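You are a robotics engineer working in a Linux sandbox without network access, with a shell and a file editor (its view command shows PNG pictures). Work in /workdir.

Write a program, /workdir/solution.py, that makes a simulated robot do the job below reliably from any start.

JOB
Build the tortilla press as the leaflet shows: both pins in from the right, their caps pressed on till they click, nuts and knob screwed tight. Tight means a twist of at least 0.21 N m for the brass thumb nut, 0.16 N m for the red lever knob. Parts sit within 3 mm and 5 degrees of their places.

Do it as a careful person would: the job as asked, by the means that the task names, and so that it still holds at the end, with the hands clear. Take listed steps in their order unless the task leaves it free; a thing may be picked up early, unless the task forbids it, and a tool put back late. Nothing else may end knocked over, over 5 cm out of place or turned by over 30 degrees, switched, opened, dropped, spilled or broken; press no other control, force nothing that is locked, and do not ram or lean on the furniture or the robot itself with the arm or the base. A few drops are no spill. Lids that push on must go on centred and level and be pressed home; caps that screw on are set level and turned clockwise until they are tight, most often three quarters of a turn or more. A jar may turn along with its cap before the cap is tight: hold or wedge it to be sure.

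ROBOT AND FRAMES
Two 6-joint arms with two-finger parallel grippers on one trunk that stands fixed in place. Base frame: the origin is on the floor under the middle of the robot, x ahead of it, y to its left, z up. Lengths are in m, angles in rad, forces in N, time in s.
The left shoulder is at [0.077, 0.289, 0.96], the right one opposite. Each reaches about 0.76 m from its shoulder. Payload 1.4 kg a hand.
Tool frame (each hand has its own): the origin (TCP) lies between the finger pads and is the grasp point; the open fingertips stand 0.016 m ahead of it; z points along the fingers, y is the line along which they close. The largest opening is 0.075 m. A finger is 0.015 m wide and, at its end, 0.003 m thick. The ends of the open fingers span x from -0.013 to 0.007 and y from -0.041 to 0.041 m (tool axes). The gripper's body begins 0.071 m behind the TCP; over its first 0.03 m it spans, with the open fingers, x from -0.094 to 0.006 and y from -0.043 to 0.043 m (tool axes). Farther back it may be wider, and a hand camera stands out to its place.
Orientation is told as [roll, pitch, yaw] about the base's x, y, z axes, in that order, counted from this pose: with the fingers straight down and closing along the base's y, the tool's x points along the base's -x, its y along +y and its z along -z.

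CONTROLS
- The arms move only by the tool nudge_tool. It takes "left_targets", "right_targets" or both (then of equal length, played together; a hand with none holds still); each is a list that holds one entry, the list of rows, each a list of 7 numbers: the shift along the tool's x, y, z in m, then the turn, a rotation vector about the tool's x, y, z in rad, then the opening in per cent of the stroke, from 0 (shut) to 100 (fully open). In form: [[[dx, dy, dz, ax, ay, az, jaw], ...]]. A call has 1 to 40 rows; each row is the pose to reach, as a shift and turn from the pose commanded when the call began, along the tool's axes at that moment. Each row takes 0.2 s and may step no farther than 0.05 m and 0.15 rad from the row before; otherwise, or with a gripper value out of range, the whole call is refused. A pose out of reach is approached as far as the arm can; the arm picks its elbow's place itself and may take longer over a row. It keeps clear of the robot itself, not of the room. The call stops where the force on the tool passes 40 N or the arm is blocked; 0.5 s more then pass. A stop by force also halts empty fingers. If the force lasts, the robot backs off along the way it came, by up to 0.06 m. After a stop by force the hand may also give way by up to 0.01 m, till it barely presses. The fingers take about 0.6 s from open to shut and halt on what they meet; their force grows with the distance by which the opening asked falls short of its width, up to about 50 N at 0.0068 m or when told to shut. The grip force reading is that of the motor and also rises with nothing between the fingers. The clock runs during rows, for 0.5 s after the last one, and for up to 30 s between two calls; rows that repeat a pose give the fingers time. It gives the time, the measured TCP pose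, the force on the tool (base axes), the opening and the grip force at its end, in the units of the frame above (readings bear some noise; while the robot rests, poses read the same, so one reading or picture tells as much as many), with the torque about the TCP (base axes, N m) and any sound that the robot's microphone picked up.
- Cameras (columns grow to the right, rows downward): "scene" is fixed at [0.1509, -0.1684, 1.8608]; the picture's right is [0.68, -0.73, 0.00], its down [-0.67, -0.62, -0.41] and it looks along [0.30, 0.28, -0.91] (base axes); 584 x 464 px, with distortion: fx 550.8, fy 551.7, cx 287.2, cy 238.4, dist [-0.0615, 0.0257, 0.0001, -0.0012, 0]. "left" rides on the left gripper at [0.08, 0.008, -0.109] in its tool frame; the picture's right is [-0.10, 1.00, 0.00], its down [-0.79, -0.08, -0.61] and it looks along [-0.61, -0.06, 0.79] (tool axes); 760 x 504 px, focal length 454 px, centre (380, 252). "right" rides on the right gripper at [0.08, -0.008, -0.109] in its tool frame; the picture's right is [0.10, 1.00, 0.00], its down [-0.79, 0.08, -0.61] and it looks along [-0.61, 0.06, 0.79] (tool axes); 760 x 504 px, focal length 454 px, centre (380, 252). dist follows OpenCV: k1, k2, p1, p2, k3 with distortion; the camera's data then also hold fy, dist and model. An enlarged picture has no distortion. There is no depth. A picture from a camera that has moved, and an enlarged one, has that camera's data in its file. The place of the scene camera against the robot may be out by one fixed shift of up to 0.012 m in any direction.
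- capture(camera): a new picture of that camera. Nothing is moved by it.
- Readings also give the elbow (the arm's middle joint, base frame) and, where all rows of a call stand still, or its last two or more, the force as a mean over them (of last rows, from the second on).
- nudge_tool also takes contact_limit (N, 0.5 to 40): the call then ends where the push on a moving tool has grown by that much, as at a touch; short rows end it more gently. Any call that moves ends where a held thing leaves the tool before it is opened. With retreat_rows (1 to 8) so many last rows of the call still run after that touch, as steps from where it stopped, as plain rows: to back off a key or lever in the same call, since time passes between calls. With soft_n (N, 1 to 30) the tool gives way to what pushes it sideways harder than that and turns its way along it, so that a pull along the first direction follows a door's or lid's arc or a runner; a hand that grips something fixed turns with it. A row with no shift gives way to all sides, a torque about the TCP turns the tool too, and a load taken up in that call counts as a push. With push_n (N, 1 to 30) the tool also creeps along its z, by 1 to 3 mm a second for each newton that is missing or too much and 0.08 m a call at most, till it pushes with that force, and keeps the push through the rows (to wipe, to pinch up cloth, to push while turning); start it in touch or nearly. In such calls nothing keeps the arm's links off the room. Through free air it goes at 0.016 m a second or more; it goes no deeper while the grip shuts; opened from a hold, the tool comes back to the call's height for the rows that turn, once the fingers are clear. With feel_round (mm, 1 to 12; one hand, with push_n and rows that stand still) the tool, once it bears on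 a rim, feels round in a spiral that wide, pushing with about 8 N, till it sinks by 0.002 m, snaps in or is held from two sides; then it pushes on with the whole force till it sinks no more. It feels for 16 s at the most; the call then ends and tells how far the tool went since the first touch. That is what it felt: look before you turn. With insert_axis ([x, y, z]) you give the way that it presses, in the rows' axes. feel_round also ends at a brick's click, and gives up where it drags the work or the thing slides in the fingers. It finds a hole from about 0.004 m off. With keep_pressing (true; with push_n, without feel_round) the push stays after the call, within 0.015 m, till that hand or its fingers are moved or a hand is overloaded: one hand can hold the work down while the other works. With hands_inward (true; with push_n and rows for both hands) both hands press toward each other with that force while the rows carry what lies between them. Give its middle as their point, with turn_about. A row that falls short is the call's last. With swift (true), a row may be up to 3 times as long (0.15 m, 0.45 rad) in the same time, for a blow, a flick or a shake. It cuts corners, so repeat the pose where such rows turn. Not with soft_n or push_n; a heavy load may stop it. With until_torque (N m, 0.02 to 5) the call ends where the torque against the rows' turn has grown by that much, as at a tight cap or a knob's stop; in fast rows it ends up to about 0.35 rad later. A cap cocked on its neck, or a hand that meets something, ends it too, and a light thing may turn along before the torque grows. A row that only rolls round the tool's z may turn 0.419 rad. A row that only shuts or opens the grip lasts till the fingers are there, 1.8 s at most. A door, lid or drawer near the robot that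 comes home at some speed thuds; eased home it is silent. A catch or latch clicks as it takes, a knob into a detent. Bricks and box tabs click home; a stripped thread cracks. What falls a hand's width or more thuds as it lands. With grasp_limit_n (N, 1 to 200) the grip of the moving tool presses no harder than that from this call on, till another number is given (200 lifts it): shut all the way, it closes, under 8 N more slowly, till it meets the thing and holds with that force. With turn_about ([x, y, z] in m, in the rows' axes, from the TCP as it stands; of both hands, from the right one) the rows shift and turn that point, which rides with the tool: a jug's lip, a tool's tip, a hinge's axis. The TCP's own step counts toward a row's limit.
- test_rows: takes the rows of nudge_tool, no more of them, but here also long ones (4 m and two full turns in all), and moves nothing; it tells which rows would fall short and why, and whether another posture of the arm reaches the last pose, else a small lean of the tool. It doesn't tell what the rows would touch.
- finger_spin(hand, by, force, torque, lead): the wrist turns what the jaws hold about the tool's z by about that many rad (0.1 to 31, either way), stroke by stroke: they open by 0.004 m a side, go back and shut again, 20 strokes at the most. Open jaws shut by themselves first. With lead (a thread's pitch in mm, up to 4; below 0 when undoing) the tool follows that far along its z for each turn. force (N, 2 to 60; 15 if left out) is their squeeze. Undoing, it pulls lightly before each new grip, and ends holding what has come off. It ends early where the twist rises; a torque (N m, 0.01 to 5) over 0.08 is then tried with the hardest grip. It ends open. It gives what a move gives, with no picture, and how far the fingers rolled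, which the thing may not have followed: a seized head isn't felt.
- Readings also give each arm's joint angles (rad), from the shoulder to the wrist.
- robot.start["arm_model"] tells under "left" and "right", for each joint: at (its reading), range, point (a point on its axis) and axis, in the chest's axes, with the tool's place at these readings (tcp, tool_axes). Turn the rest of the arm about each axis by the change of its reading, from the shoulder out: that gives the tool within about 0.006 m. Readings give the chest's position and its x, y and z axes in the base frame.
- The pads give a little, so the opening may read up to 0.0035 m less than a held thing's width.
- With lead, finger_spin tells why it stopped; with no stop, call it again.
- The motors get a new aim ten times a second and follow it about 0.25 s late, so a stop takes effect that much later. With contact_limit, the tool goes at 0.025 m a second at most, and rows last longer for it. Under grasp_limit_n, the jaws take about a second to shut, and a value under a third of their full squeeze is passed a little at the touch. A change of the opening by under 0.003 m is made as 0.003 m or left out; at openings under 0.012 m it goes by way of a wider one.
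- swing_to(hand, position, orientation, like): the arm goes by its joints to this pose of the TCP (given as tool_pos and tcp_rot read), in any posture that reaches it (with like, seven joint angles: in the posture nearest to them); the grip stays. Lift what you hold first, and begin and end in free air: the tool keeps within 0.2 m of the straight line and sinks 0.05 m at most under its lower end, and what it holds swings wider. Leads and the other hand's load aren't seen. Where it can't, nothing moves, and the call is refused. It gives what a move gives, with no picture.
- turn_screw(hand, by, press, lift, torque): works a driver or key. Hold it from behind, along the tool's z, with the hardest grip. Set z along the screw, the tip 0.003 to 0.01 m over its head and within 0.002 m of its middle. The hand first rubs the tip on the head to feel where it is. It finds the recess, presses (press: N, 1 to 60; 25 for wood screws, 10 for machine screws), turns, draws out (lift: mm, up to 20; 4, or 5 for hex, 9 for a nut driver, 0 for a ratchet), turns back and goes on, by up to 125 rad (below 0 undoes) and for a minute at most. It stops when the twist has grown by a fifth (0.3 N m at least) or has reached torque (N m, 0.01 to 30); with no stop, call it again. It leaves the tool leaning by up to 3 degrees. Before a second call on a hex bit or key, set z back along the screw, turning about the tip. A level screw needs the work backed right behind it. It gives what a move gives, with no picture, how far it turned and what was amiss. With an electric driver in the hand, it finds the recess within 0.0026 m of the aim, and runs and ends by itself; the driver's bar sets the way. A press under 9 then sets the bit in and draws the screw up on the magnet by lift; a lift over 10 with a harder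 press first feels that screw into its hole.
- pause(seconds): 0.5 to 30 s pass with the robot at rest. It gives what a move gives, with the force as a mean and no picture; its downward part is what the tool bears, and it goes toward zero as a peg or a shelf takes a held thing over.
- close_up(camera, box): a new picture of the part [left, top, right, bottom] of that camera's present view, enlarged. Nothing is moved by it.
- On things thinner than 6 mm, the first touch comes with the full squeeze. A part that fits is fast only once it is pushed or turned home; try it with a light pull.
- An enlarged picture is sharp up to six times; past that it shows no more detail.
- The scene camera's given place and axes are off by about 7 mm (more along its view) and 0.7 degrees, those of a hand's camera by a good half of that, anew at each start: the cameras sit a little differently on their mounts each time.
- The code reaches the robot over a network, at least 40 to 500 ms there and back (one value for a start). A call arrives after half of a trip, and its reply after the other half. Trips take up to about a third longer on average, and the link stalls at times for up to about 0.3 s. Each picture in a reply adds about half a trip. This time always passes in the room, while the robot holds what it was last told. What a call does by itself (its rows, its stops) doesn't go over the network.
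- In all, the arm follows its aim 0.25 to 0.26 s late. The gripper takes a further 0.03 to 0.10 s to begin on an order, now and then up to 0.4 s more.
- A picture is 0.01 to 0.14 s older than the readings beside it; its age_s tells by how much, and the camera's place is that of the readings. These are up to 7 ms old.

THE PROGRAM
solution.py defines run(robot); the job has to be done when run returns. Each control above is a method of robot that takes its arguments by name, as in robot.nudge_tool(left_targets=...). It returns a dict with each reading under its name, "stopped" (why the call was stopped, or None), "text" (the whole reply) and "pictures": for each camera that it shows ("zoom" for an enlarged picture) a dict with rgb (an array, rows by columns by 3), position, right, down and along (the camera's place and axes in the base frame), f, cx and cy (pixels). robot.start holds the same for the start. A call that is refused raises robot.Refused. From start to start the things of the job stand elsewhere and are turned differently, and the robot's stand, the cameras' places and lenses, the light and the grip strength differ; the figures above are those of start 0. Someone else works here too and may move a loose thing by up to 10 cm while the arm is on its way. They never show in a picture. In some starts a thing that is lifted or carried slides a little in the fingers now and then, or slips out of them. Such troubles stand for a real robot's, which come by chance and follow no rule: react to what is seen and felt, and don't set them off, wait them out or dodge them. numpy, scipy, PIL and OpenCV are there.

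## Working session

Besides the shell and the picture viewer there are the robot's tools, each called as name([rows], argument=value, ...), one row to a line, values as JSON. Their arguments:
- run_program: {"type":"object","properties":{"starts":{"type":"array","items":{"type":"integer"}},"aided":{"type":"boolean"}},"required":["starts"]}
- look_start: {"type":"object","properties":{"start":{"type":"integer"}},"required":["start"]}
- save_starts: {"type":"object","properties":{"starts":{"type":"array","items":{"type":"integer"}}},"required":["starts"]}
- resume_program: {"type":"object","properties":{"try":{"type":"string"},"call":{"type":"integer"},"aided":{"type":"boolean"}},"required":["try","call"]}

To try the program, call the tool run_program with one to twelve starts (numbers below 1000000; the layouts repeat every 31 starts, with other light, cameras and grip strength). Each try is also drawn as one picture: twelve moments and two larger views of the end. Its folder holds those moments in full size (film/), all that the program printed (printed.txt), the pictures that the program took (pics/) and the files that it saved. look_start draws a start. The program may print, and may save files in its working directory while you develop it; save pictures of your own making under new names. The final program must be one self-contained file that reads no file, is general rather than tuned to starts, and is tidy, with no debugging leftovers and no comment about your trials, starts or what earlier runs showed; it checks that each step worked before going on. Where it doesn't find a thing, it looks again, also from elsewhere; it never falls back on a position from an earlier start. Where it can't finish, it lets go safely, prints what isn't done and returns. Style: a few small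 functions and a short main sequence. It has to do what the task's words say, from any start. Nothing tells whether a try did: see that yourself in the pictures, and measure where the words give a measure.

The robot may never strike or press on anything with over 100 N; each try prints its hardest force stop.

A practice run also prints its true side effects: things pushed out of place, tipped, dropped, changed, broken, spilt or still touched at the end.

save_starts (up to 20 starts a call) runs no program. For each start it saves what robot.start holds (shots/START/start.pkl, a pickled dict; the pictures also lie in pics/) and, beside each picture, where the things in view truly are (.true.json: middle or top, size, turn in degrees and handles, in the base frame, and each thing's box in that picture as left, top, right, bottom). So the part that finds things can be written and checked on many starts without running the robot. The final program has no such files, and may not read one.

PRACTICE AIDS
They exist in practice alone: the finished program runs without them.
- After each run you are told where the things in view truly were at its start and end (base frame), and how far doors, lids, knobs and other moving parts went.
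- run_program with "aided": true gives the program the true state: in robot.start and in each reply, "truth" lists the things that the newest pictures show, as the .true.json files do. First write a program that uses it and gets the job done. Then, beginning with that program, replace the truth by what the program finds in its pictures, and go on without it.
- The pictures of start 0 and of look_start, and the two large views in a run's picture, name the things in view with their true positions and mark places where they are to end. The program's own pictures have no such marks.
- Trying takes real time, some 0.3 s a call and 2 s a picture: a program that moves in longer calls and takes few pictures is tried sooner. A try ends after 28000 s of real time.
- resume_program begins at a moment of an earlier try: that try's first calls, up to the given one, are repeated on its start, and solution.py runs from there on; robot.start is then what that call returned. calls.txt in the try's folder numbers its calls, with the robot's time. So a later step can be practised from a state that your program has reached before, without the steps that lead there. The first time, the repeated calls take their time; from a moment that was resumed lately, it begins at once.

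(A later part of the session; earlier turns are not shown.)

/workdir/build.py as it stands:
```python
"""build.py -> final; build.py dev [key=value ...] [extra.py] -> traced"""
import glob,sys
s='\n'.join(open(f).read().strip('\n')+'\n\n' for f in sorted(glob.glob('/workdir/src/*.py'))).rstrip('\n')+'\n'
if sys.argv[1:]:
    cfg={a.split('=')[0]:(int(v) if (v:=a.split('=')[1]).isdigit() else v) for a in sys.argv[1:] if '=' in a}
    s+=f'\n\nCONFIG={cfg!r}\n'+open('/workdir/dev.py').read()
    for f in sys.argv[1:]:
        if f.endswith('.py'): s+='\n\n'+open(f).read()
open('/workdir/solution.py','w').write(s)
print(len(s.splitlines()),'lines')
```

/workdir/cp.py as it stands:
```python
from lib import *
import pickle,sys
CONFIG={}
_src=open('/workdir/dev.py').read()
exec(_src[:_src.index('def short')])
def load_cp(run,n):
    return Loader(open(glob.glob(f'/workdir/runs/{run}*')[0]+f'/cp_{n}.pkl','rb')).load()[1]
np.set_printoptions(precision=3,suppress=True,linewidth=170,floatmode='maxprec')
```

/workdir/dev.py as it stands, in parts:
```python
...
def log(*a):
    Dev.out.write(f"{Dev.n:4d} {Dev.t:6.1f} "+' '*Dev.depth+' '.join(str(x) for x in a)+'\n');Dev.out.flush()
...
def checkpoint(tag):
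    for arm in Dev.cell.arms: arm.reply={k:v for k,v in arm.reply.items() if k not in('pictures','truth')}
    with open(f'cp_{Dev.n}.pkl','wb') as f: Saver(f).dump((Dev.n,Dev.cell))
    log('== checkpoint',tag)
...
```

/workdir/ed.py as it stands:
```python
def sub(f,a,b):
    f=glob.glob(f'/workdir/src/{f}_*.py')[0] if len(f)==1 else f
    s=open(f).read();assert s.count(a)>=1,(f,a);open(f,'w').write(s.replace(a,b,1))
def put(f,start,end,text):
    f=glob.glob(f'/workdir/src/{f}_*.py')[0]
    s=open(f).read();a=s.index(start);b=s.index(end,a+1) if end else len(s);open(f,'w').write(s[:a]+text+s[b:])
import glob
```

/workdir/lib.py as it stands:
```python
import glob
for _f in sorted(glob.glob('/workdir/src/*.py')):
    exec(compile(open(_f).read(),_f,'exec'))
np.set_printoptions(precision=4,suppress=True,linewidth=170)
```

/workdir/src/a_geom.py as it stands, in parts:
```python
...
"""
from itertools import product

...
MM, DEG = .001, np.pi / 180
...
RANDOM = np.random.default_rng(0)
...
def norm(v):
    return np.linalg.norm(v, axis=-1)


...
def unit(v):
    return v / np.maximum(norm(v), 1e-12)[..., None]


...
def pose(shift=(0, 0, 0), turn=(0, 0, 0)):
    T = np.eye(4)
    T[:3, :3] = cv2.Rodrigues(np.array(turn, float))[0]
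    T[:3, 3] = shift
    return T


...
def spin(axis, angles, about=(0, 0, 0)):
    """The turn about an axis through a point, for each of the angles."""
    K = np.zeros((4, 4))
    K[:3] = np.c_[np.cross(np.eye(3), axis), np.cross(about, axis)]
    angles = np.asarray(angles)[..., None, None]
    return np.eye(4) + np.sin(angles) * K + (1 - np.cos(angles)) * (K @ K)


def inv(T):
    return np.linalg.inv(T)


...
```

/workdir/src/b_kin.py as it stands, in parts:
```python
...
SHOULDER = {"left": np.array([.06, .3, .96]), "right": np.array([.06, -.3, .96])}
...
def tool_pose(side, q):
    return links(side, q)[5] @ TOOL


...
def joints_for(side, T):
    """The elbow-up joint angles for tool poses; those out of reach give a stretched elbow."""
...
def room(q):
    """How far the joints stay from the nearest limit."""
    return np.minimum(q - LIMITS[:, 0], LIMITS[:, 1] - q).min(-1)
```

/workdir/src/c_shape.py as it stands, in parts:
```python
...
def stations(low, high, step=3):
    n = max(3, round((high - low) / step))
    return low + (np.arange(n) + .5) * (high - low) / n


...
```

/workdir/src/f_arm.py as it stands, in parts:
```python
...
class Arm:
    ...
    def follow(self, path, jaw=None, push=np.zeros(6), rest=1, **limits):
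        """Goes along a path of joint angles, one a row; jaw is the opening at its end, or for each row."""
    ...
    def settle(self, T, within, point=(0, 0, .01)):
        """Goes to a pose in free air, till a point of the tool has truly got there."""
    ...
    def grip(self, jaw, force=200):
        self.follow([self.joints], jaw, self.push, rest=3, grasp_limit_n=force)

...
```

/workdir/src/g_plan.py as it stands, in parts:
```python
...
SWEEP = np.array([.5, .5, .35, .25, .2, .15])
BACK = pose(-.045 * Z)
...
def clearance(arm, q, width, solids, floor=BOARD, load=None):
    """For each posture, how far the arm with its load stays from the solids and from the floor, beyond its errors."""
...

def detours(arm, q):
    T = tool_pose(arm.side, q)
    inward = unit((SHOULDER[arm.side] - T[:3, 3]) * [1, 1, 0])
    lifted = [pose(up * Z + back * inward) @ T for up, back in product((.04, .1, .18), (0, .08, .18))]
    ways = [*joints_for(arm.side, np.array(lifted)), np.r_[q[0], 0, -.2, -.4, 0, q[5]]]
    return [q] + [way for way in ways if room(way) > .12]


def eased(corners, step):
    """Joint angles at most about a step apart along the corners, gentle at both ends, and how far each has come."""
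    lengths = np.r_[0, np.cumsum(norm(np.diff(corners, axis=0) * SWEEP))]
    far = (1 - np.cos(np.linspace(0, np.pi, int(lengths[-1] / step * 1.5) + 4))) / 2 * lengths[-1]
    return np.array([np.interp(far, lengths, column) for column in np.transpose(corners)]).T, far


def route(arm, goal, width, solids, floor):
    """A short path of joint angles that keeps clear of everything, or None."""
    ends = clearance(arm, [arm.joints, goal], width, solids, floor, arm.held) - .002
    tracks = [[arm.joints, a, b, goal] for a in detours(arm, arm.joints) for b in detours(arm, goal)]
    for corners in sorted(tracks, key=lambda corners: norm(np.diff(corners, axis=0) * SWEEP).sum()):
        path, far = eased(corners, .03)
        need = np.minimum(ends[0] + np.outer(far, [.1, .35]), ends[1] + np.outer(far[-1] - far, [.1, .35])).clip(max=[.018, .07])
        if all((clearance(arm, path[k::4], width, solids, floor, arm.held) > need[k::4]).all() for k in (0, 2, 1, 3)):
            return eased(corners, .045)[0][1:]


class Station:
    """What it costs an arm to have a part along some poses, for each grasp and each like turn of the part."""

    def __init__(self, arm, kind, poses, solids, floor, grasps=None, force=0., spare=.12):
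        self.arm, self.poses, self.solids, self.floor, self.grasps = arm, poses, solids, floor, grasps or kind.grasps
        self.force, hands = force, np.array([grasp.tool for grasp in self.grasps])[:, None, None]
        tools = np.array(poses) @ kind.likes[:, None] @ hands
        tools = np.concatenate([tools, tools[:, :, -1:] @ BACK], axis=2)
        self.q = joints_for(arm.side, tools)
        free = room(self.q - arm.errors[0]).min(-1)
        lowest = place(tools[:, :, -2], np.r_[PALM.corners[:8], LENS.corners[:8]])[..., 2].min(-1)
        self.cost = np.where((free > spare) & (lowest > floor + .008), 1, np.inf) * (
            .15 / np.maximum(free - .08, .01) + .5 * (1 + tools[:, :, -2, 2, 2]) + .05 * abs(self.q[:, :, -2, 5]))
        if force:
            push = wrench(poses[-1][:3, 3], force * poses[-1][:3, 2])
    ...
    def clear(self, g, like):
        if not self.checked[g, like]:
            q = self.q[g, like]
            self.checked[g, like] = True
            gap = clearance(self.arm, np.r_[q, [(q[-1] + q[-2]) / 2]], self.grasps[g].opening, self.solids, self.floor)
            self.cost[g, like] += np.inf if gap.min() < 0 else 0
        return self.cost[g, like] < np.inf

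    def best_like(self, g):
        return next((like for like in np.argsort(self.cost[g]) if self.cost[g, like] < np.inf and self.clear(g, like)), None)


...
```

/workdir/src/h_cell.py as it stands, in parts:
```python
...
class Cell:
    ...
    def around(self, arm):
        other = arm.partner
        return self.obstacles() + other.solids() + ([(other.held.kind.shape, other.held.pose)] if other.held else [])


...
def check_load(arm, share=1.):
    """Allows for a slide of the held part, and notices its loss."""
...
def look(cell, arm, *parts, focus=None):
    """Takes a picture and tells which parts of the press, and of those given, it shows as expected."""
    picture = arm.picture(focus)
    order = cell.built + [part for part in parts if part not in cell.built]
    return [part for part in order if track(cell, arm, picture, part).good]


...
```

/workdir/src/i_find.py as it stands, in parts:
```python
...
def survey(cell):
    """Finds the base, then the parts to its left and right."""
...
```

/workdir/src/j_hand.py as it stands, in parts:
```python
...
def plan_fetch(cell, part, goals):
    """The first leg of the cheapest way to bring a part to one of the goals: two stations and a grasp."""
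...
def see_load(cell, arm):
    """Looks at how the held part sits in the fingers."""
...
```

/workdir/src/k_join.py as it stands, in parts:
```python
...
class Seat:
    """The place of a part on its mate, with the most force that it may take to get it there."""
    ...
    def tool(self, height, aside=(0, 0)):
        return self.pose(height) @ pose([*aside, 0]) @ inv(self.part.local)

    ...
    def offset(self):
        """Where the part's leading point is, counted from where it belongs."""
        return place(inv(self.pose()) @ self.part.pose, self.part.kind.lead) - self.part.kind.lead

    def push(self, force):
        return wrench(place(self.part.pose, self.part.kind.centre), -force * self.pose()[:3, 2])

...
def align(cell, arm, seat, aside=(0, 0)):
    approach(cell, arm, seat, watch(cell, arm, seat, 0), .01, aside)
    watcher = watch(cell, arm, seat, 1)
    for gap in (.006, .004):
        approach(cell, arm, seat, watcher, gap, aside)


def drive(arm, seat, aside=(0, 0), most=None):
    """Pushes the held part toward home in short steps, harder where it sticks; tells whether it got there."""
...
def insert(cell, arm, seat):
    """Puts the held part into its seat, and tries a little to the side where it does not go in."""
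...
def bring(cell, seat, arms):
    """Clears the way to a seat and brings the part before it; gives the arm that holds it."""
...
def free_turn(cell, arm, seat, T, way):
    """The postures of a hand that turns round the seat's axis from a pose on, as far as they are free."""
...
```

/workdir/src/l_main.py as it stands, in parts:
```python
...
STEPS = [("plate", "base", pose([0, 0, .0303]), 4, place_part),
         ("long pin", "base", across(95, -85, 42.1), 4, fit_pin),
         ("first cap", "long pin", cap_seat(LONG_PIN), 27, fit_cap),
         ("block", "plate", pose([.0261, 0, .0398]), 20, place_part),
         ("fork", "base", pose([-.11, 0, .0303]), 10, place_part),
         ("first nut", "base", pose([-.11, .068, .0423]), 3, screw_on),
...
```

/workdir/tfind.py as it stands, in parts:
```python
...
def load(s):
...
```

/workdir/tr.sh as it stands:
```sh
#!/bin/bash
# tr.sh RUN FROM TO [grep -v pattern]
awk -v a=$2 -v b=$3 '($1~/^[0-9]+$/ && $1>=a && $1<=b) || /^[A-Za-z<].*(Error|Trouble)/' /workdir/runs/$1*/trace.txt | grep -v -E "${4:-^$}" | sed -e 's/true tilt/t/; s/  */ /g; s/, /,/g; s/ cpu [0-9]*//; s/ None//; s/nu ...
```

```bash
cd /workdir; ls runs | tail -2; W=170 ./tr.sh 016 0 2000 'see . (base|plate)|\. nudge . [1-5] +w|park|way_round|settled' | cut -c1-140 | tail -120
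```

```text
015_start4
016_start4
 291 545.0 see l block n134 sh0.79 m0.73 [ 0.0 0.2 -0.2] [ 0.1 -0.1 -0.1] err[-6.9 6.1 -0.0] t 0 yaw -93.0
 292 545.0 see r block n130 sh0.77 m0.66 [0.1 0.1 0.4] [-0.1 0.4 0.3] err[-7.0 6.0 0.2] t 0 yaw -93.0
 296 550.3 > watch left seat of block 1
 297 558.5 . r 30 w34.7 g0.0 F[-0.03,0.23,0.84] T[0.01,0.05,0.02] 
 297 558.5 < watch right offset [-1.3 -0.1 24.1] turn [ 0.1 0.2 -0.2]
 298 558.5 see l block n134 sh0.79 m0.73 [-0.0 0.1 -0.1] [ 0.0 -0.0 -0.0] err[-6.0 6.5 0.7] t 0 yaw -94.0
 299 558.5 see r long pin n28 sh0.59 m0.37 [ 0.1 0.1 -0.3] [-0.0 -0.1 -0.0] err[-6.0 7.5 -0.8] t 90 yaw 176.0
 299 558.5 see r block n95 sh0.76 m0.65 [-0.1 0.3 -0.2] [0.0 0.1 0.1] err[-6.1 6.1 0.5] t 0 yaw -94.0
 302 561.6 see l block n134 sh0.78 m0.73 [-0.0 -0.0 -0.0] [-0.0 -0.0 -0.0] err[-6.3 6.1 0.3] t 0 yaw -94.0
 303 561.6 see r long pin n32 sh0.62 m0.37 [ 0.0 0.1 -0.2] [-0.0 -0.1 0.0] err[-6.0 7.5 -0.8] t 90 yaw 176.0
 303 561.6 see r block n94 sh0.73 m0.62 [-0.1 -0.1 0.4] [-0.0 0.1 0.1] err[-6.3 6.1 0.5] t 0 yaw -94.0
 305 564.6 < align offset [-0.7 -0.6 16.0] turn [ 0.3 0.1 -0.2]
 305 564.6 > drive left seat of block
 310 570.0 < drive True offset [0.6 0.5 0.5] turn [ 0.4 0.1 -0.3]
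 311 570.0 see l block n134 sh0.79 m0.73 [ 0.0 0.1 -0.2] [-0.0 -0.1 -0.1] err[-6.6 4.9 -0.3] t 0 yaw -95.0
 311 570.0 < insert offset [-0.1 -0.4 0.5] turn [ 0.3 0.1 -0.3]
 311 570.0 > let_go left plate
 313 573.2 . l 4 {'grasp_limit_n': 200} w70.4 g0.0 F[-1.42,0.69,0.32] T[0.03,-0.02,0.0] 
 314 574.9 > make_room fork
 314 574.9 > fetch fork [station(left),station(right)]
 314 574.9 > inspect fork
 315 581.6 . l 30 w70.4 g0.0 F[0.86,0.66,0.67] T[0.01,-0.03,0.01] 
 316 587.9 . r 26 w34.7 g0.0 F[0.51,0.04,0.06] T[0.01,-0.02,-0.01] 
 317 587.9 NOT r base n62 sh0.63 m0.30 [1.1 1.3 1.4] [ 0.2 -0.1 -0.0] err[-7.6 5.0 -0.5] t 0 yaw -94.0
 317 587.9 see r fork n485 sh0.75 m0.62 [ 0.7 2.6 -5.0] [ 0.8 -0.2 -0.6] err[-3.0 6.1 0.5] t 0 yaw -90.0
 318 596.3 . r 34 w34.7 g0.0 F[-0.97,-0.8,-0.36] T[-0.01,0.03,0.04] 
 319 596.3 see r fork n476 sh0.76 m0.66 [-0.3 0.8 -0.8] [-0.1 0.1 0.2] err[-2.9 6.6 -0.3] t 0 yaw -90.0
 319 596.3 < inspect True
 319 596.3 > plan_fetch fork [station(left),station(right)]
 319 596.3 < plan_fetch [station(right),station(right),]
 319 596.3 > pick_up fork station(right)
 319 596.3 > take_hold right fork
 320 600.3 . r 14 w74.7 g0.0 F[-2.1,-0.68,0.17] T[-0.02,0.0,0.01] 
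 321 600.3 see r fork n353 sh0.74 m0.69 [-0.5 -0.4 -0.7] [-0.0 0.2 0.1] err[-3.0 6.4 -0.6] t 0 yaw -90.0
 324 603.1 see r fork n385 sh0.75 m0.71 [ 0.1 -0.1 -0.4] [ 0.0 0.1 -0.0] err[-3.0 6.4 -0.7] t 0 yaw -90.0
 327 607.2 . r 4 {'grasp_limit_n': 200} w59.8 g56.3 F[-1.44,0.15,1.3] T[-0.08,0.02,-0.02] 
 328 608.9 < fetch station(right)
 328 608.9 > carry station(right)
 329 608.9 see r fork n386 sh0.75 m0.70 [-1.0 0.1 -0.4] [0.1 0.2 0.1] err[-3.3 6.9 0.8] t 0 yaw -90.0
 330 615.1 . r 25 w59.8 g56.1 F[-0.82,-2.36,-1.6] T[-0.03,-0.01,0.02] 
 330 615.1 < carry
 330 615.1 > insert right seat of fork
 330 615.1 > align right seat of fork
 330 615.1 > watch right seat of fork 0
 331 622.3 . l 22 w70.4 g0.1 F[-0.19,0.32,0.01] T[0.0,0.03,-0.02] 
 331 622.3 < watch left offset [-1.2 2.3 54.8] turn [0.6 0.1 0.1]
 332 622.3 see r long pin n34 sh0.77 m0.49 [ 0.1 0.2 -0.1] [-0.1 0.0 0.0] err[-6.4 7.0 -0.8] t 90 yaw 176.0
 332 622.3 see r block n105 sh0.75 m0.71 [-0.6 -0.1 1.1] [ 0.0 -0.2 -0.1] err[-7.4 5.6 0.2] t 0 yaw -95.0
 332 622.3 see r fork n386 sh0.74 m0.70 [-0.1 -0.0 0.0] [-0.1 0.0 0.0] err[-7.7 2.8 1.3] t 1 yaw -94.0
 333 622.3 see l block n62 sh0.77 m0.66 [-0.2 -0.0 -0.5] [ 0.0 0.1 -0.1] err[-6.7 5.5 -0.0] t 0 yaw -95.0
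 333 622.3 see l fork n336 sh0.77 m0.65 [-0.1 0.3 -0.3] [ 0.1 -0.1 -0.1] err[-7.4 3.0 1.0] t 1 yaw -94.0
 335 625.5 > watch right seat of fork 1
 336 631.3 . l 22 w70.4 g0.0 F[0.6,0.1,0.4] T[-0.01,-0.01,-0.02] left hand out of reach,approached as far as the arm can: row 14 (row 14: th
 336 631.3 < watch left offset [-0.1 -0.1 43.3] turn [ 0.2 0.1 -0.2]
 337 631.3 NOT r long pin n34 sh0.71 m0.29 [ 0.2 0.1 -0.1] [-0.0 0.0 -0.0] err[-5.9 6.6 -0.9] t 90 yaw 176.0
 337 631.3 see r block n128 sh0.74 m0.66 [-0.3 0.1 0.2] [-0.0 -0.0 -0.1] err[-6.6 5.5 -0.0] t 0 yaw -95.0
 337 631.3 see r fork n386 sh0.75 m0.72 [-0.1 -0.0 0.2] [-0.0 -0.0 0.0] err[-6.3 2.4 1.4] t 0 yaw -94.0
 338 631.3 see l block n53 sh0.78 m0.65 [-0.0 -0.2 -0.1] [ 0.0 0.0 -0.0] err[-6.5 5.4 -0.1] t 0 yaw -95.0
 338 631.3 see l fork n438 sh0.77 m0.75 [-0.5 0.4 -0.1] [ 0.0 -0.1 -0.0] err[-6.2 2.5 1.3] t 0 yaw -94.0
 342 635.5 see r long pin n34 sh0.72 m0.34 [ 0.1 0.3 -0.2] [-0.1 0.0 0.0] err[-5.7 6.5 -1.0] t 90 yaw 176.0
 342 635.5 see r block n130 sh0.75 m0.67 [-0.3 0.1 0.1] [-0.0 0.0 -0.1] err[-6.3 5.5 -0.1] t 0 yaw -95.0
 342 635.5 see r fork n386 sh0.75 m0.72 [-0.2 -0.0 0.2] [-0.0 0.0 -0.0] err[-6.6 2.9 0.3] t 0 yaw -94.0
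 343 635.5 see l block n42 sh0.78 m0.63 [ 0.0 -0.1 0.1] [-0.0 0.0 -0.0] err[-6.4 5.5 -0.1] t 0 yaw -95.0
 343 635.5 see l fork n435 sh0.77 m0.75 [-0.6 0.2 0.3] [-0.0 -0.0 0.0] err[-6.9 3.0 0.4] t 0 yaw -94.0
 344 637.4 < align offset [-0.6 0.0 38.8] turn [ 0.2 -0.0 -0.1]
 344 637.4 > drive right seat of fork
 349 642.8 < drive False offset [ 1.0 1.8 34.5] turn [ 0.3 -0.4 0.1]
 350 642.8 see r long pin n35 sh0.71 m0.39 [ 0.2 0.4 -0.2] [-0.1 0.0 0.0] err[-4.9 6.8 -1.1] t 90 yaw 176.0
 350 642.8 see r block n132 sh0.76 m0.69 [-0.4 0.3 -0.0] [-0.1 -0.0 0.1] err[-5.3 5.5 -0.1] t 0 yaw -95.0
 350 642.8 see r fork n386 sh0.75 m0.72 [-0.3 -0.1 0.3] [-0.0 0.0 -0.0] err[-6.3 2.5 0.9] t 1 yaw -94.0
 351 644.6 > align right seat of fork
 351 644.6 > watch right seat of fork 0
 352 651.1 . l 18 w70.4 g0.0 F[-0.97,-0.62,0.28] T[0.02,-0.01,0.01] 
 352 651.1 < watch left offset [-0.0 -0.6 45.8] turn [-0.3 -0.0 -0.1]
 353 651.1 NOT r long pin n34 sh0.76 m0.29 [ 0.1 0.2 -0.1] [-0.1 0.0 0.0] err[-4.4 6.3 -1.1] t 90 yaw 176.0
 353 651.1 see r block n125 sh0.73 m0.67 [-0.0 0.1 -0.0] [-0.0 0.0 0.0] err[-5.0 5.4 -0.1] t 0 yaw -95.0
 353 651.1 see r fork n386 sh0.75 m0.72 [-0.1 -0.0 0.1] [ 0.0 -0.0 0.0] err[-6.4 3.2 0.8] t 0 yaw -94.0
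 354 651.1 see l block n27 sh0.78 m0.61 [ 0.0 -0.2 0.1] [-0.0 0.0 0.0] err[-5.6 5.6 -0.1] t 0 yaw -95.0
 354 651.1 see l fork n267 sh0.75 m0.61 [ 0.6 0.7 -0.5] [ 0.2 -0.2 -0.2] err[-6.2 3.4 0.3] t 0 yaw -94.0
 358 656.5 > watch right seat of fork 1
 359 663.8 . l 22 w70.4 g0.0 F[-0.52,-0.29,0.31] T[-0.01,0.02,0.02] 
 359 663.8 < watch left offset [-0.8 -1.0 42.7] turn [-0.4 -0.0 0.0]
 360 663.8 NOT r long pin n34 sh0.69 m0.33 [ 0.3 0.3 -0.2] [-0.1 0.0 0.0] err[-5.0 6.8 -1.1] t 90 yaw 176.0
 360 663.8 see r block n128 sh0.75 m0.65 [ 0.1 -0.1 0.1] [0.0 0.0 0.1] err[-5.6 5.8 -0.1] t 0 yaw -95.0
 360 663.8 see r fork n386 sh0.75 m0.72 [-0.5 -0.1 0.3] [-0.1 0.1 0.0] err[-6.5 2.9 1.2] t 1 yaw -94.0
 361 663.8 see l block n38 sh0.76 m0.65 [ 0.1 0.2 -0.1] [-0.0 0.0 -0.0] err[-5.8 5.7 -0.1] t 0 yaw -95.0
 361 663.8 see l fork n425 sh0.77 m0.72 [ 0.3 1.0 -0.2] [ 0.1 0.0 -0.2] err[-6.1 3.1 0.8] t 1 yaw -94.0
 366 669.1 NOT r long pin n34 sh0.70 m0.31 [ 0.1 0.4 -0.2] [-0.1 -0.0 0.0] err[-5.3 6.7 -1.1] t 90 yaw 176.0
 366 669.1 see r block n130 sh0.74 m0.65 [ 0.0 -0.1 0.2] [0.0 0.0 0.0] err[-5.9 5.7 -0.1] t 0 yaw -95.0
 366 669.1 see r fork n386 sh0.75 m0.72 [-0.4 -0.2 0.3] [-0.1 0.0 0.0] err[-7.1 2.7 0.7] t 0 yaw -94.0
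 367 669.1 see l block n35 sh0.77 m0.66 [ 0.0 0.1 -0.1] [ 0.0 0.0 -0.0] err[-6.0 5.7 -0.1] t 0 yaw -95.0
 367 669.1 see l fork n413 sh0.76 m0.72 [ 0.2 0.7 -0.3] [ 0.1 -0.0 -0.2] err[-6.7 2.9 0.3] t 0 yaw -94.0
 370 673.2 < align offset [-0.4 -0.5 37.9] turn [-0.1 -0.1 -0.1]
 370 673.2 > drive right seat of fork
 381 685.2 < drive True offset [ 0.6 -0.7 -0.1] turn [ 0.1 -0.4 0.1]
 382 685.2 see r block n148 sh0.77 m0.68 [ 0.2 -0.0 0.4] [ 0.0 0.1 -0.0] err[-5.4 5.5 -0.0] t 0 yaw -95.0
 382 685.2 see r fork n362 sh0.76 m0.69 [-0.6 -0.2 0.5] [-0.1 0.0 0.0] err[-5.7 2.8 0.4] t 0 yaw -94.0
 382 685.2 < insert offset [-0.2 0.2 0.5] turn [-0.0 -0.5 -0.1]
 382 685.2 > let_go right base
 384 688.8 . r 4 {'grasp_limit_n': 200} w74.7 g0.2 F[0.94,2.3,-0.17] T[0.02,0.01,0.01] 
 385 690.4 > make_room first nut
 385 690.4 > fetch first nut [station(left),station(right)]
 385 690.4 > inspect first nut
 386 698.8 . l 18 w70.4 g0.1 F[-0.14,-0.2,-0.6] T[-0.01,-0.01,-0.02] 
 387 705.6 . r 22 w74.7 g0.0 F[0.05,0.4,-0.09] T[-0.02,0.01,0.01] 
 388 705.6 see r first nut n90 sh0.77 m0.68 [ 1.2 -2.1 -0.7] [-0.2 -0.0 0.0] err[-4.1 2.0 -0.3] t 0 yaw -144.0
 389 715.2 . r 34 w74.7 g0.0 F[0.86,0.55,-0.31] T[-0.01,0.02,-0.02] 
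 390 715.2 see r first nut n108 sh0.75 m0.68 [-0.0 0.5 1.0] [-1.1 -0.2 -0.0] err[-4.3 2.3 1.0] t 0 yaw -144.0
 390 715.2 < inspect True
 390 715.2 > plan_fetch first nut [station(left),station(right)]
 390 715.2 < plan_fetch [station(left),station(left),]
 390 715.2 > pick_up first nut station(left)
 390 715.2 > take_hold left first nut
 391 724.4 . r 40 w74.7 g0.0 F[0.5,-0.2,-0.6] T[-0.02,-0.02,0.0] 
 392 725.2 < take_hold TROUBLE no free way for the left arm
 392 725.2 < pick_up TROUBLE no free way for the left arm
 392 725.2 < fetch TROUBLE no free way for the left arm
 392 725.2 Traceback (most recent call last):
<run_path>.Trouble: no free way for the left arm
 392 725.2 == checkpoint end
```

View /workdir/runs/016_start4/film.png

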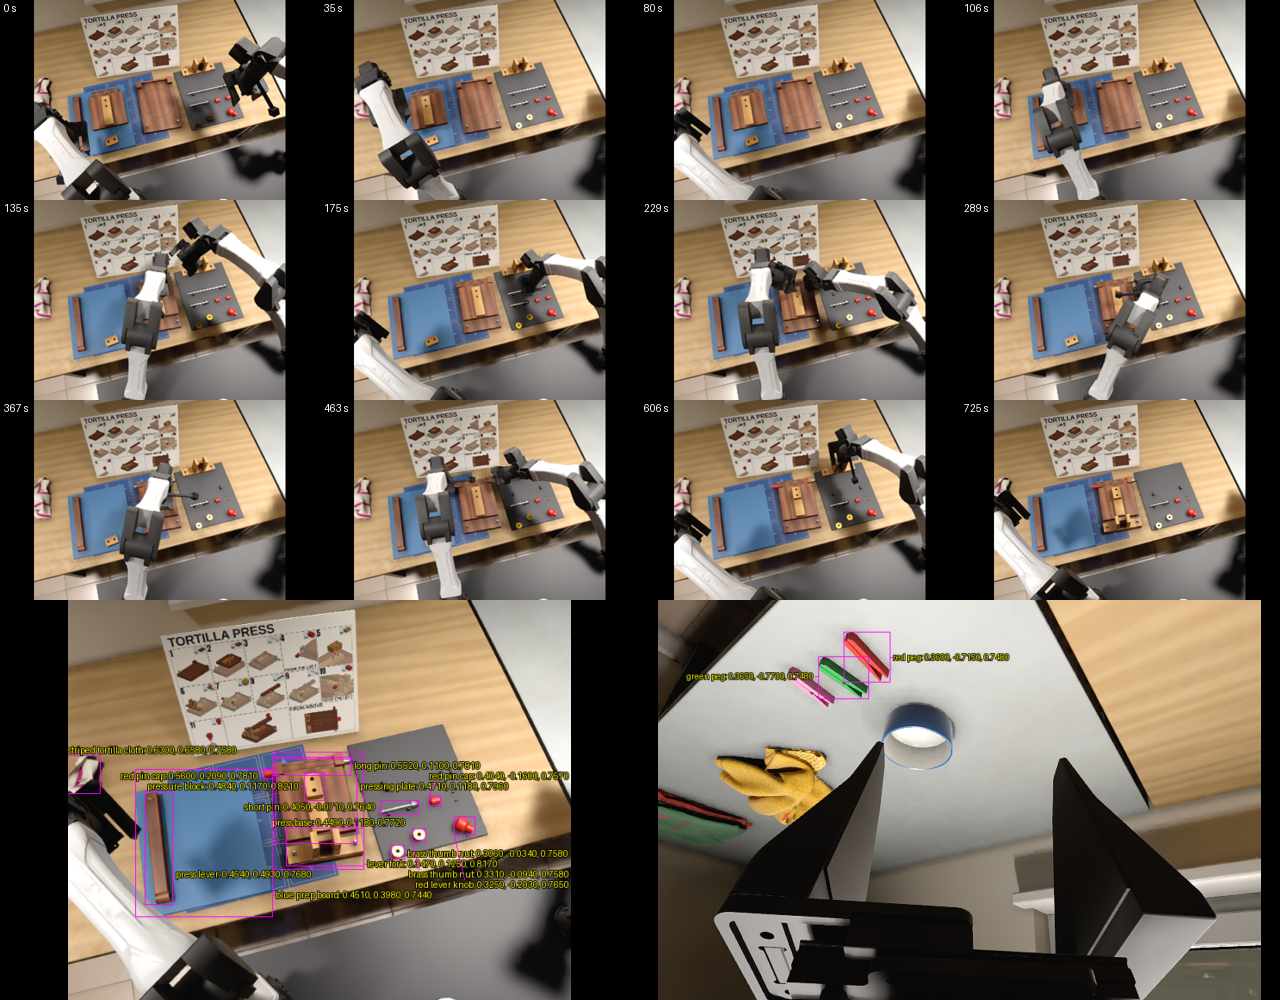

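```bash
cd /workdir; W=170 ./tr.sh 016 344 349;W=170 ./tr.sh 016 370 381; W=170 ./tr.sh 016 305 310; ls runs/016*/cp*; cat > t1.py <<'E'
from cp import *
cell=load_cp('016',392);cell.arms[0].partner,cell.arms[1].partner=cell.arms[::-1]
name,mate,local,force,_=STEPS[5];seat=Seat(cell.parts[name],cell.parts[mate],local,force);part=seat.part
import time;t=time.time()
goals=seat.stations(cell,cell.arms,seat.entry+.02)();print(time.time()-t)
for s in goals: print(s.arm.side,s.cost.min(),(s.cost<np.inf).sum(1).max(), (s.cost<np.inf).sum(1))
a,b,g=plan_fetch(cell,part,goals);arm=a.arm;gr=a.grasps[g];like=a.best_like(g)
T=part.pose@part.kind.likes[like]@gr.tool@BACK;q=joints_for(arm.side,T)
print(T,q,gr.opening,arm.width)
for w in (gr.opening,arm.width): print(clearance(arm,[q],w,cell.around(arm)),route(arm,q,w,cell.around(arm),cell.floor) is not None)
E
python t1.py
```

```text
 344 637.4 . r 2 w59.8 g55.8 F[1.4,1.5,-0.8] T[0.01,0.02,-0.03] 
 344 637.4 settled 1.1
 344 637.4 < align offset [-0.6 0.0 38.8] turn [ 0.2 -0.0 -0.1]
 344 637.4 > drive right seat of fork
 345 638.5 . r 2 w59.8 g56.2 F[0.5,1.7,-1.1] T[0.0,0.05,-0.01] 
 346 639.5 . r 2 w59.8 g55.8 F[-0.5,-2.4,1.4] T[-0.1,0.02,-0.02] 
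 347 640.7 . r 2 w59.8 g56.4 F[-2.0,-0.9,2.0] T[-0.19,0.11,-0.1] 
 348 641.8 . r 2 w59.8 g56.3 F[-0.9,-2.4,2.6] T[-0.28,0.03,-0.05] 
 349 642.8 . r 2 w59.8 g56.0 F[-0.2,1.6,4.3] T[-0.32,0.06,-0.04] 
 349 642.8 < drive False offset [ 1.0 1.8 34.5] turn [ 0.3 -0.4 0.1]
<run_path>.Trouble: no free way for the left arm
 370 673.2 . r 2 w59.8 g56.5 F[0.4,1.3,-0.3] T[0.0,0.0,-0.01] 
 370 673.2 settled 0.7
 370 673.2 < align offset [-0.4 -0.5 37.9] turn [-0.1 -0.1 -0.1]
 370 673.2 > drive right seat of fork
 371 674.3 . r 2 w59.8 g55.5 F[0.8,0.3,-0.8] T[-0.02,-0.01,-0.01] 
 372 675.4 . r 2 w59.8 g55.6 F[-0.5,0.1,-0.7] T[0.0,0.02,0.03] 
 373 676.5 . r 2 w59.8 g55.6 F[-0.6,-1.6,-1.9] T[-0.03,0.01,-0.03] 
 374 677.6 . r 2 w59.8 g55.8 F[-0.3,0.3,-0.4] T[0.0,-0.01,0.0] 
 375 678.7 . r 2 w59.8 g56.5 F[-0.6,-0.8,-1.8] T[-0.01,-0.04,0.04] 
 376 679.8 . r 2 w59.8 g55.8 F[0.0,-0.2,-1.0] T[-0.01,0.03,0.02] 
 377 680.9 . r 2 w59.8 g56.4 F[0.0,1.4,0.2] T[-0.05,0.02,0.01] 
 378 682.0 . r 2 w59.8 g56.3 F[0.0,0.9,-1.2] T[-0.02,0.0,-0.03] 
 379 683.0 . r 2 w59.8 g55.6 F[0.7,0.9,-0.8] T[-0.02,-0.02,0.01] 
 380 684.1 . r 2 w59.8 g55.8 F[0.9,0.3,-1.1] T[-0.03,0.02,0.0] 
 381 685.2 . r 2 w59.8 g56.2 F[1.4,1.5,3.2] T[-0.27,0.12,-0.05] 
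 381 685.2 < drive True offset [ 0.6 -0.7 -0.1] turn [ 0.1 -0.4 0.1]
<run_path>.Trouble: no free way for the left arm
 305 564.6 . l 2 w53.4 g55.8 F[-1.6,0.5,0.1] T[-0.01,-0.02,-0.01] 
 305 564.6 settled 1.1
 305 564.6 < align offset [-0.7 -0.6 16.0] turn [ 0.3 0.1 -0.2]
 305 564.6 > drive left seat of block
 306 565.7 . l 2 w53.4 g56.0 F[0.1,-0.1,1.2] T[0.0,-0.01,-0.02] 
 307 566.8 . l 2 w53.4 g56.6 F[-0.7,0.0,0.6] T[0.03,0.0,0.04] 
 308 567.9 . l 2 w53.4 g56.0 F[0.1,0.3,0.9] T[0.0,0.0,0.03] 
 309 569.0 . l 2 w53.4 g56.2 F[0.4,-0.7,0.1] T[0.0,0.01,0.05] 
 310 570.0 . l 2 w53.4 g56.5 F[-0.9,0.6,2.2] T[0.08,0.05,-0.01] 
 310 570.0 < drive True offset [0.6 0.5 0.5] turn [ 0.4 0.1 -0.3]
<run_path>.Trouble: no free way for the left arm
runs/016_start4/cp_124.pkl
runs/016_start4/cp_392.pkl
1.3035914897918701
left 4.561789425445367 4 [4 3 3 3 0 0 0 0 0 0 3 3 3 0 0 2 0 0 0 0 0 0 0 0 0 2 2 2 2 0 0 0 0 0 0 0 0 0 0 0 0 0 0 0 0 0 0 0 0 0 0 0 0 0 0 0 0 0 0 0 0 0 0 0 0 0 0 0 0 0 0 0 0 0 0 0 0 0 0 0 0 0 0 0
 0 0 0 0]
right inf 0 [0 0 0 0 0 0 0 0 0 0 0 0 0 0 0 0 0 0 0 0 0 0 0 0 0 0 0 0 0 0 0 0 0 0 0 0 0 0 0 0 0 0 0 0 0 0 0 0 0 0 0 0 0 0 0 0 0 0 0 0 0 0 0 0 0 0 0 0 0 0 0 0 0 0 0 0 0 0 0 0 0 0 0 0
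 0 0 0 0]
[[ 0.762  0.615  0.203  0.291]
 [ 0.595 -0.789  0.155 -0.04 ]
 [ 0.255  0.002 -0.967  0.814]
 [ 0.     0.     0.     1.   ]] [-1.175  0.77  -0.069 -0.633  0.249 -1.296] 0.0434 0.0704
[[0.009 0.049]] False
[[0.009 0.049]] False
```

```bash
cd /workdir; grep -h "out of reach" runs/01[3-6]*/trace.txt | cut -c1-600; cat > /tmp/e.py <<'E'
import sys;sys.path.insert(0,'/workdir')
from ed import *
put('g','def detours','def eased','''def detours(arm, q):
    """Postures by way of which the arm might leave this one."""
    T = tool_pose(arm.side, q)
    inward = unit((SHOULDER[arm.side] - T[:3, 3]) * [1, 1, 0])
    shifts = [up * Z + back * inward for up, back in product((.04, .1, .18), (0, .08, .18))] + [-.06 * T[:3, 2]]
    ways = np.r_[joints_for(arm.side, np.array([pose(shift) @ T for shift in shifts])), [[q[0], 0, -.2, -.4, 0, q[5]]],
                 q + RANDOM.normal([0, -.25, -.1, -.1, 0, 0], .2, (25, 6))]
    return ways[room(ways - arm.errors[0]) > .12]


''')
put('g','def route','class Station','''def route(arm, goal, width, solids, floor):
    """A short path of joint angles that keeps clear of everything, or None. Near its ends it may keep less clear."""
    def gaps(q):
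        return clearance(arm, q, width, solids, floor, arm.held)

    def need(end, far):
        return np.minimum(gaps(end) - .002 + np.outer(far, [.1, .35]), [.018, .07])

    @cache
    def free(a, b):
        path, far = eased([a, b], .03)
        least = np.minimum(need(a, far), need(b, far[-1] - far))
        return all((gaps(path[k::3]) > least[k::3]).all() for k in (1, 2, 0))

    def ways_from(end):
        ways = detours(arm, end)
        return map(tuple, [end, *ways[(gaps(ways) > need(end, norm((ways - end) * SWEEP))).all(1)]])

    tracks = product([tuple(arm.joints)], ways_from(arm.joints), ways_from(goal), [tuple(goal)])
    for track in sorted(tracks, key=lambda track: norm(np.diff(track, axis=0) * SWEEP).sum()):
        if free(*track[:2]) and free(*track[2:]) and free(*track[1:3]):
            return eased(track, .045)[0][1:]


''')
sub('a','from itertools','from functools import cache\nfrom itertools')
sub('g','for track in sorted(tracks, key=lambda track: norm(np.diff(track, axis=0) * SWEEP).sum()):\n        if free(*track[:2]) and free(*track[2:]) and free(*track[1:3]):\n            return eased(track,',
 'for corners in sorted(tracks, key=lambda corners: norm(np.diff(corners, axis=0) * SWEEP).sum()):\n        if free(*corners[:2]) and free(*corners[2:]) and free(*corners[1:3]):\n            return eased(corners,')
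E
python /tmp/e.py; cat >> t1.py <<'E'
for w in (gr.opening,arm.width):
  for k in range(4):
    t=time.time();r=route(arm,q,w,cell.around(arm),cell.floor);print(None if r is None else len(r),time.time()-t)
E
python t1.py | tail -8
```

```text
 336  631.3    . nudge l 22  w70.4 g0.0 F[0.6, 0.1, 0.4] T[-0.01, -0.01, -0.02]  left hand out of reach, approached as far as the arm can: row 14 (row 14: the arm would meet the robot's body; short by 0.01 m and 0.052 rad)
36 0.09419560432434082
36 0.07211971282958984
35 0.08050823211669922
36 0.07170271873474121
36 0.07686686515808105
37 0.13237738609313965
36 0.07531142234802246
37 0.1115102767944336
```

```bash
cd /workdir; tail -2 runs/016*/calls.txt; cat > exp_a.py <<'E'
def state(arm,seat,tag):
    ax=seat.pose()[:3,2];r=inv(seat.pose())@arm.pose
    log(tag,'hand in seat',r[:3,3]*1e3,'yaw %.1f'%(np.arctan2(r[1,1],r[0,1])/DEG),'torque %.2f'%(arm.torque@ax))
def experiment(robot):
    cell=Cell(robot);survey(cell)
    name,mate,local,force,_=STEPS[5]
    seat=Seat(cell.parts[name],cell.parts[mate],local,force)
    arm=bring(cell,seat,cell.arms)
    align(cell,arm,seat);checkpoint('aligned')
    drive(arm,seat);state(arm,seat,'down')
    see_load(cell,arm);look(cell,arm.partner,seat.part,focus=seat.part.middle);log('offset',seat.offset()*1e3)
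    for k in range(8):
        h=seat.offset()[2]
        roll=inv(seat.pose())@seat.part.pose;seat.local=seat.local@spin(Z,np.arctan2(roll[1,0],roll[0,0]))
        q=free_turn(cell,arm,seat,seat.tool(h),-1);log('stroke',len(q))
        arm.follow(q,push=seat.push(3),rest=3);state(arm,seat,'turned')
        see_load(cell,arm);look(cell,arm.partner,seat.part,focus=seat.part.middle);log('offset',seat.offset()*1e3)
        arm.carrying=False
        roll=inv(seat.pose())@seat.part.pose;seat.local=seat.local@spin(Z,np.arctan2(roll[1,0],roll[0,0]))
        T=seat.tool(seat.offset()[2])
        arm.follow([joints_for(arm.side,T)]);arm.grip(arm.grasp.width+.008);state(arm,seat,'open')
        q=free_turn(cell,arm,seat,T,1);log('back',len(q))
        arm.follow(q);arm.settle(tool_pose(arm.side,q[-1]),.001);arm.grip(0,20);state(arm,seat,'shut')
        check_load(arm)
        see_load(cell,arm);log('offset',seat.offset()*1e3)
E
python build.py dev cp=016_start4/cp_392.pkl exp_a.py
```

```text
391 724.4 s nudge_tool
392 725.2 s nudge_tool
1815 lines
```

resume_program(try="016_start4", call=392, aided=true)

```text
start 4: the program ran to its end; ended at 773 s after 13 calls; force stops 0; side effects: none; picture: runs/017_start4/film.png
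truly, at the start (base frame, m): press base middle [0.449, 0.118, 0.772], turned -94.0 degrees; pressing plate middle [0.494, 0.352, 0.774], turned -91.0 degrees; pressure block middle [0.336, 0.36, 0.759], turned 8.0 degrees; lever fork middle [0.587, -0.125, 0.795], turned -90.0 degrees; press lever middle [0.454, 0.493, 0.768], turned -91.0 degrees; long pin middle [0.465, -0.131, 0.764], turned 0.0 degrees; short pin middle [0.405, -0.071, 0.764], turned 0.0 degrees; red pin cap middle [0.404, -0.16, 0.757], turned 180.0 degrees; red pin cap middle [0.404, -0.215, 0.757], turned 180.0 degrees; brass thumb nut middle [0.306, -0.034, 0.758], turned -144.0 degrees; brass thumb nut middle [0.331, -0.094, 0.758], turned -147.0 degrees; red lever knob middle [0.327, -0.205, 0.765], turned 45.0 degrees; blue prep board middle [0.451, 0.398, 0.744], turned -91.0 degrees; black prep board middle [0.45, -0.13, 0.752], turned -90.0 degrees
truly, at the end (base frame, m): press base middle [0.449, 0.118, 0.772], turned -94.0 degrees; pressing plate middle [0.471, 0.118, 0.796], turned -94.0 degrees; pressure block middle [0.484, 0.117, 0.821], turned -95.0 degrees; lever fork middle [0.347, 0.125, 0.817], turned -94.0 degrees; press lever middle [0.454, 0.493, 0.768], turned -91.0 degrees; long pin middle [0.552, 0.11, 0.781], turned 176.0 degrees; short pin middle [0.405, -0.071, 0.764], turned 0.0 degrees; red pin cap middle [0.404, -0.16, 0.757], turned 180.0 degrees; red pin cap middle [0.56, 0.209, 0.781], turned 176.0 degrees; brass thumb nut middle [0.306, -0.034, 0.758], turned -144.0 degrees; brass thumb nut middle [0.331, -0.094, 0.758], turned -147.0 degrees; red lever knob middle [0.325, -0.203, 0.765], turned 104.0 degrees; black prep board middle [0.45, -0.13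, 0.752], turned -90.0 degrees; red peg middle [0.36, -0.715, 0.748], turned -6.0 degrees; green peg middle [0.365, -0.77, 0.748], turned 5.0 degrees
^^^^^^^^^^^^^^^^^^^^^^^^^^^^^^
  File "solution.py", line 1746, in g
    try: r=f(*a,**k)
           ~^^^^^^^^
  File "solution.py", line 1326, in take_hold
    arm.settle(part.pose @ hold @ pose(-back * Z), 1.5 * MM)
    ~~~~~~~~~~^^^^^^^^^^^^^^^^^^^^^^^^^^^^^^^^^^^^^^^^^^^^^^
  File "solution.py", line 1770, in settle
    _settle(self,T,within,point);log(f'settled {self.miss(T,point)*1e3:.1f}')
    ~~~~~~~^^^^^^^^^^^^^^^^^^^^^
  File "solution.py", line 844, in settle
    raise Trouble(f"the {self.side} hand is held up by something")
<run_path>.Trouble: the left hand is held up by something

calls 405 time 772.5 cpu 9
```

```bash
cd /workdir; W=330 ./tr.sh 017 392 410 'see . (base|plate|block|long)' | head -50
```

```text
 392 0.0 > make_room first nut
 392 0.0 > fetch first nut [station(left),station(right)]
 392 0.0 > inspect first nut
 392 0.0 > park left
 393 731.8 . l 10 w70.4 g0.1 F[0.57,0.9,0.5] T[-0.01,0.01,-0.03] 
 394 740.2 . r 32 w74.7 g0.0 F[-0.5,-0.5,0.77] T[0.0,0.03,-0.01] 
 395 740.2 see r first nut n88 sh0.76 m0.71 [-0.8 -0.3 0.7] [-0.2 0.0 -0.0] err[-4.7 2.4 1.0] t 0 yaw -144.0
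 396 748.3 . r 27 w74.7 g0.0 F[-0.58,-0.21,0.5] T[0.0,-0.02,-0.02] 
 397 748.3 see r first nut n108 sh0.75 m0.63 [-0.4 0.7 0.4] [-0.0 0.2 -0.0] err[-4.7 2.5 1.3] t 0 yaw -144.0
 397 748.3 < inspect True
 397 748.3 > plan_fetch first nut [station(left),station(right)]
 397 748.3 < plan_fetch [station(left),station(left),]
 397 748.3 > pick_up first nut station(left)
 397 748.3 > take_hold left first nut
 397 748.3 > park right
 398 757.3 . r 39 w74.7 g0.1 F[0.03,0.33,-0.66] T[0.0,-0.01,0.0] 
 399 766.0 . l 40 w43.5 g0.1 F[-0.3,0.8,0.4] T[-0.01,0.02,-0.05] left hand out of reach,approached as far as the arm can: row 39 (row 39: the arm would meet the robot's body; short by 0.012 m and 0.035 rad)
 400 767.2 . l 3 w43.5 g0.1 F[0.19,0.15,0.5] T[0.0,-0.02,-0.02] 
 401 767.2 see l first nut n79 sh0.77 m0.81 [-1.7 0.9 -0.0] [ 0.1 0.4 -0.0] err[-5.2 2.6 1.3] t 0 yaw -144.0
 402 769.1 . l 4 w43.5 g0.1 F[-1.2,1.1,-0.7] T[-0.01,-0.04,-0.02] 
 403 770.4 . l 3 w43.5 g0.1 F[-1.3,1.4,1.2] T[0.0,0.0,-0.01] 
 404 771.5 . l 2 w43.5 g0.1 F[-0.5,1.9,-0.2] T[0.03,0.01,-0.03] 
 405 772.5 . l 2 w43.5 g0.1 F[-0.3,2.1,0.7] T[-0.01,-0.03,-0.01] 
 405 772.5 < take_hold TROUBLE the left hand is held up by something
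 405 772.5 < pick_up TROUBLE the left hand is held up by something
 405 772.5 < fetch TROUBLE the left hand is held up by something
 405 772.5 Traceback (most recent call last):
<run_path>.Trouble: the left hand is held up by something
 405 772.5 == checkpoint end
```

```bash
cd /workdir; cat > t2.py <<'E'
from cp import *
c=pickle.load(open(glob.glob('runs/017*')[0]+'/calls.pkl','rb'))
for n,name,k,r in c:
    if n>=399 and name=='nudge_tool':
        print(n,np.array(k['left_targets'][0][-1][:6]),r['left_tool_pos'],r['left_tcp_rot'],r['left_joint angles'],r['left_elbow'])
print(c[-7][3]['text'])
cell=load_cp('017',405);a=cell.arms[0];print(a.trim,a.q,joints_for('left',a.command),a.command[:3,3])
E
python t2.py
```

```text
399 [ 0.426 -0.405  0.091 -0.296  0.075 -3.105] [0.2818, -0.0594, 0.8403] [0.134, 0.241, -2.576] [1.22, 0.634, 0.0, 1.627, 0.798, 1.833, -1.382] [0.1199, 0.135, 1.1729]
400 [-0.001 -0.001  0.001  0.004 -0.002  0.003] [0.2804, -0.0582, 0.8383] [0.129, 0.239, -2.579] [1.222, 0.634, 0.0, 1.632, 0.798, 1.831, -1.382] [0.1201, 0.134, 1.173]
402 [ 0.002 -0.004  0.027  0.014 -0.002  0.001] [0.2866, -0.0573, 0.8135] [0.119, 0.236, -2.585] [1.204, 0.686, 0.0, 1.651, 0.73, 1.824, -1.403] [0.1268, 0.125, 1.1639]
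403 [ 0.008 -0.005  0.013  0.066  0.004 -0.075] [0.2936, -0.0471, 0.8012] [0.071, 0.231, -2.506] [1.175, 0.745, 0.0, 1.595, 0.785, 1.812, -1.342] [0.1369, 0.1158, 1.1542]
404 [ 0.001  0.     0.001  0.002 -0.005 -0.005] [0.2951, -0.047, 0.801] [0.07, 0.228, -2.503] [1.169, 0.749, 0.0, 1.588, 0.789, 1.81, -1.344] [0.1379, 0.116, 1.1531]
405 [-0.    -0.     0.     0.001 -0.003 -0.001] [0.2952, -0.047, 0.8001] [0.068, 0.227, -2.501] [1.168, 0.752, 0.0, 1.585, 0.791, 1.806, -1.34] [0.1379, 0.116, 1.1531]
time: 766.0
left_tool_pos: [0.2818, -0.0594, 0.8403]
left_tcp_rot: [0.134, 0.241, -2.576]
left_contact_force: [-0.3, 0.8, 0.4]
left_wrist_torque: [-0.01, 0.02, -0.05]
left_grip_width: 0.0435
left_gripper_force: 0.1
left_joint angles: [1.22, 0.634, 0.0, 1.627, 0.798, 1.833, -1.382]
left_elbow: [0.1199, 0.135, 1.1729]
left hand out of reach, approached as far as the arm can: row 39 (row 39: the arm would meet the robot's body; short by 0.012 m and 0.035 rad)
right_tool_pos: [0.2749, -0.4852, 1.0667]
right_tcp_rot: [0.021, -0.388, -0.761]
right_contact_force: [0.8, 0.2, -1.1]
right_wrist_torque: [-0.03, -0.02, 0.01]
right_grip_width: 0.0747
right_gripper_force: 0.1
right_joint angles: [-0.719, -0.094, 0.0, 1.571, 1.278, 1.566, 0.038]
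right_elbow: [0.0561, -0.2971, 1.2231]
left joints allow a turn about the tool's z of: [0.524, -3.491]
chest position: [0.0002, 0.0, 0.9601]
chest axes: [[1.0, 0.0, 0.0], [0.0, 1.0, 0.0], [0.0, 0.0, 1.0]]
[ 0.035  0.06  -0.06   0.06  -0.025  0.06 ] [-1.169  0.752  0.015 -0.781  0.236 -1.342] [-1.135  0.87  -0.093 -0.685  0.212 -1.227] [ 0.299 -0.033  0.775]
```

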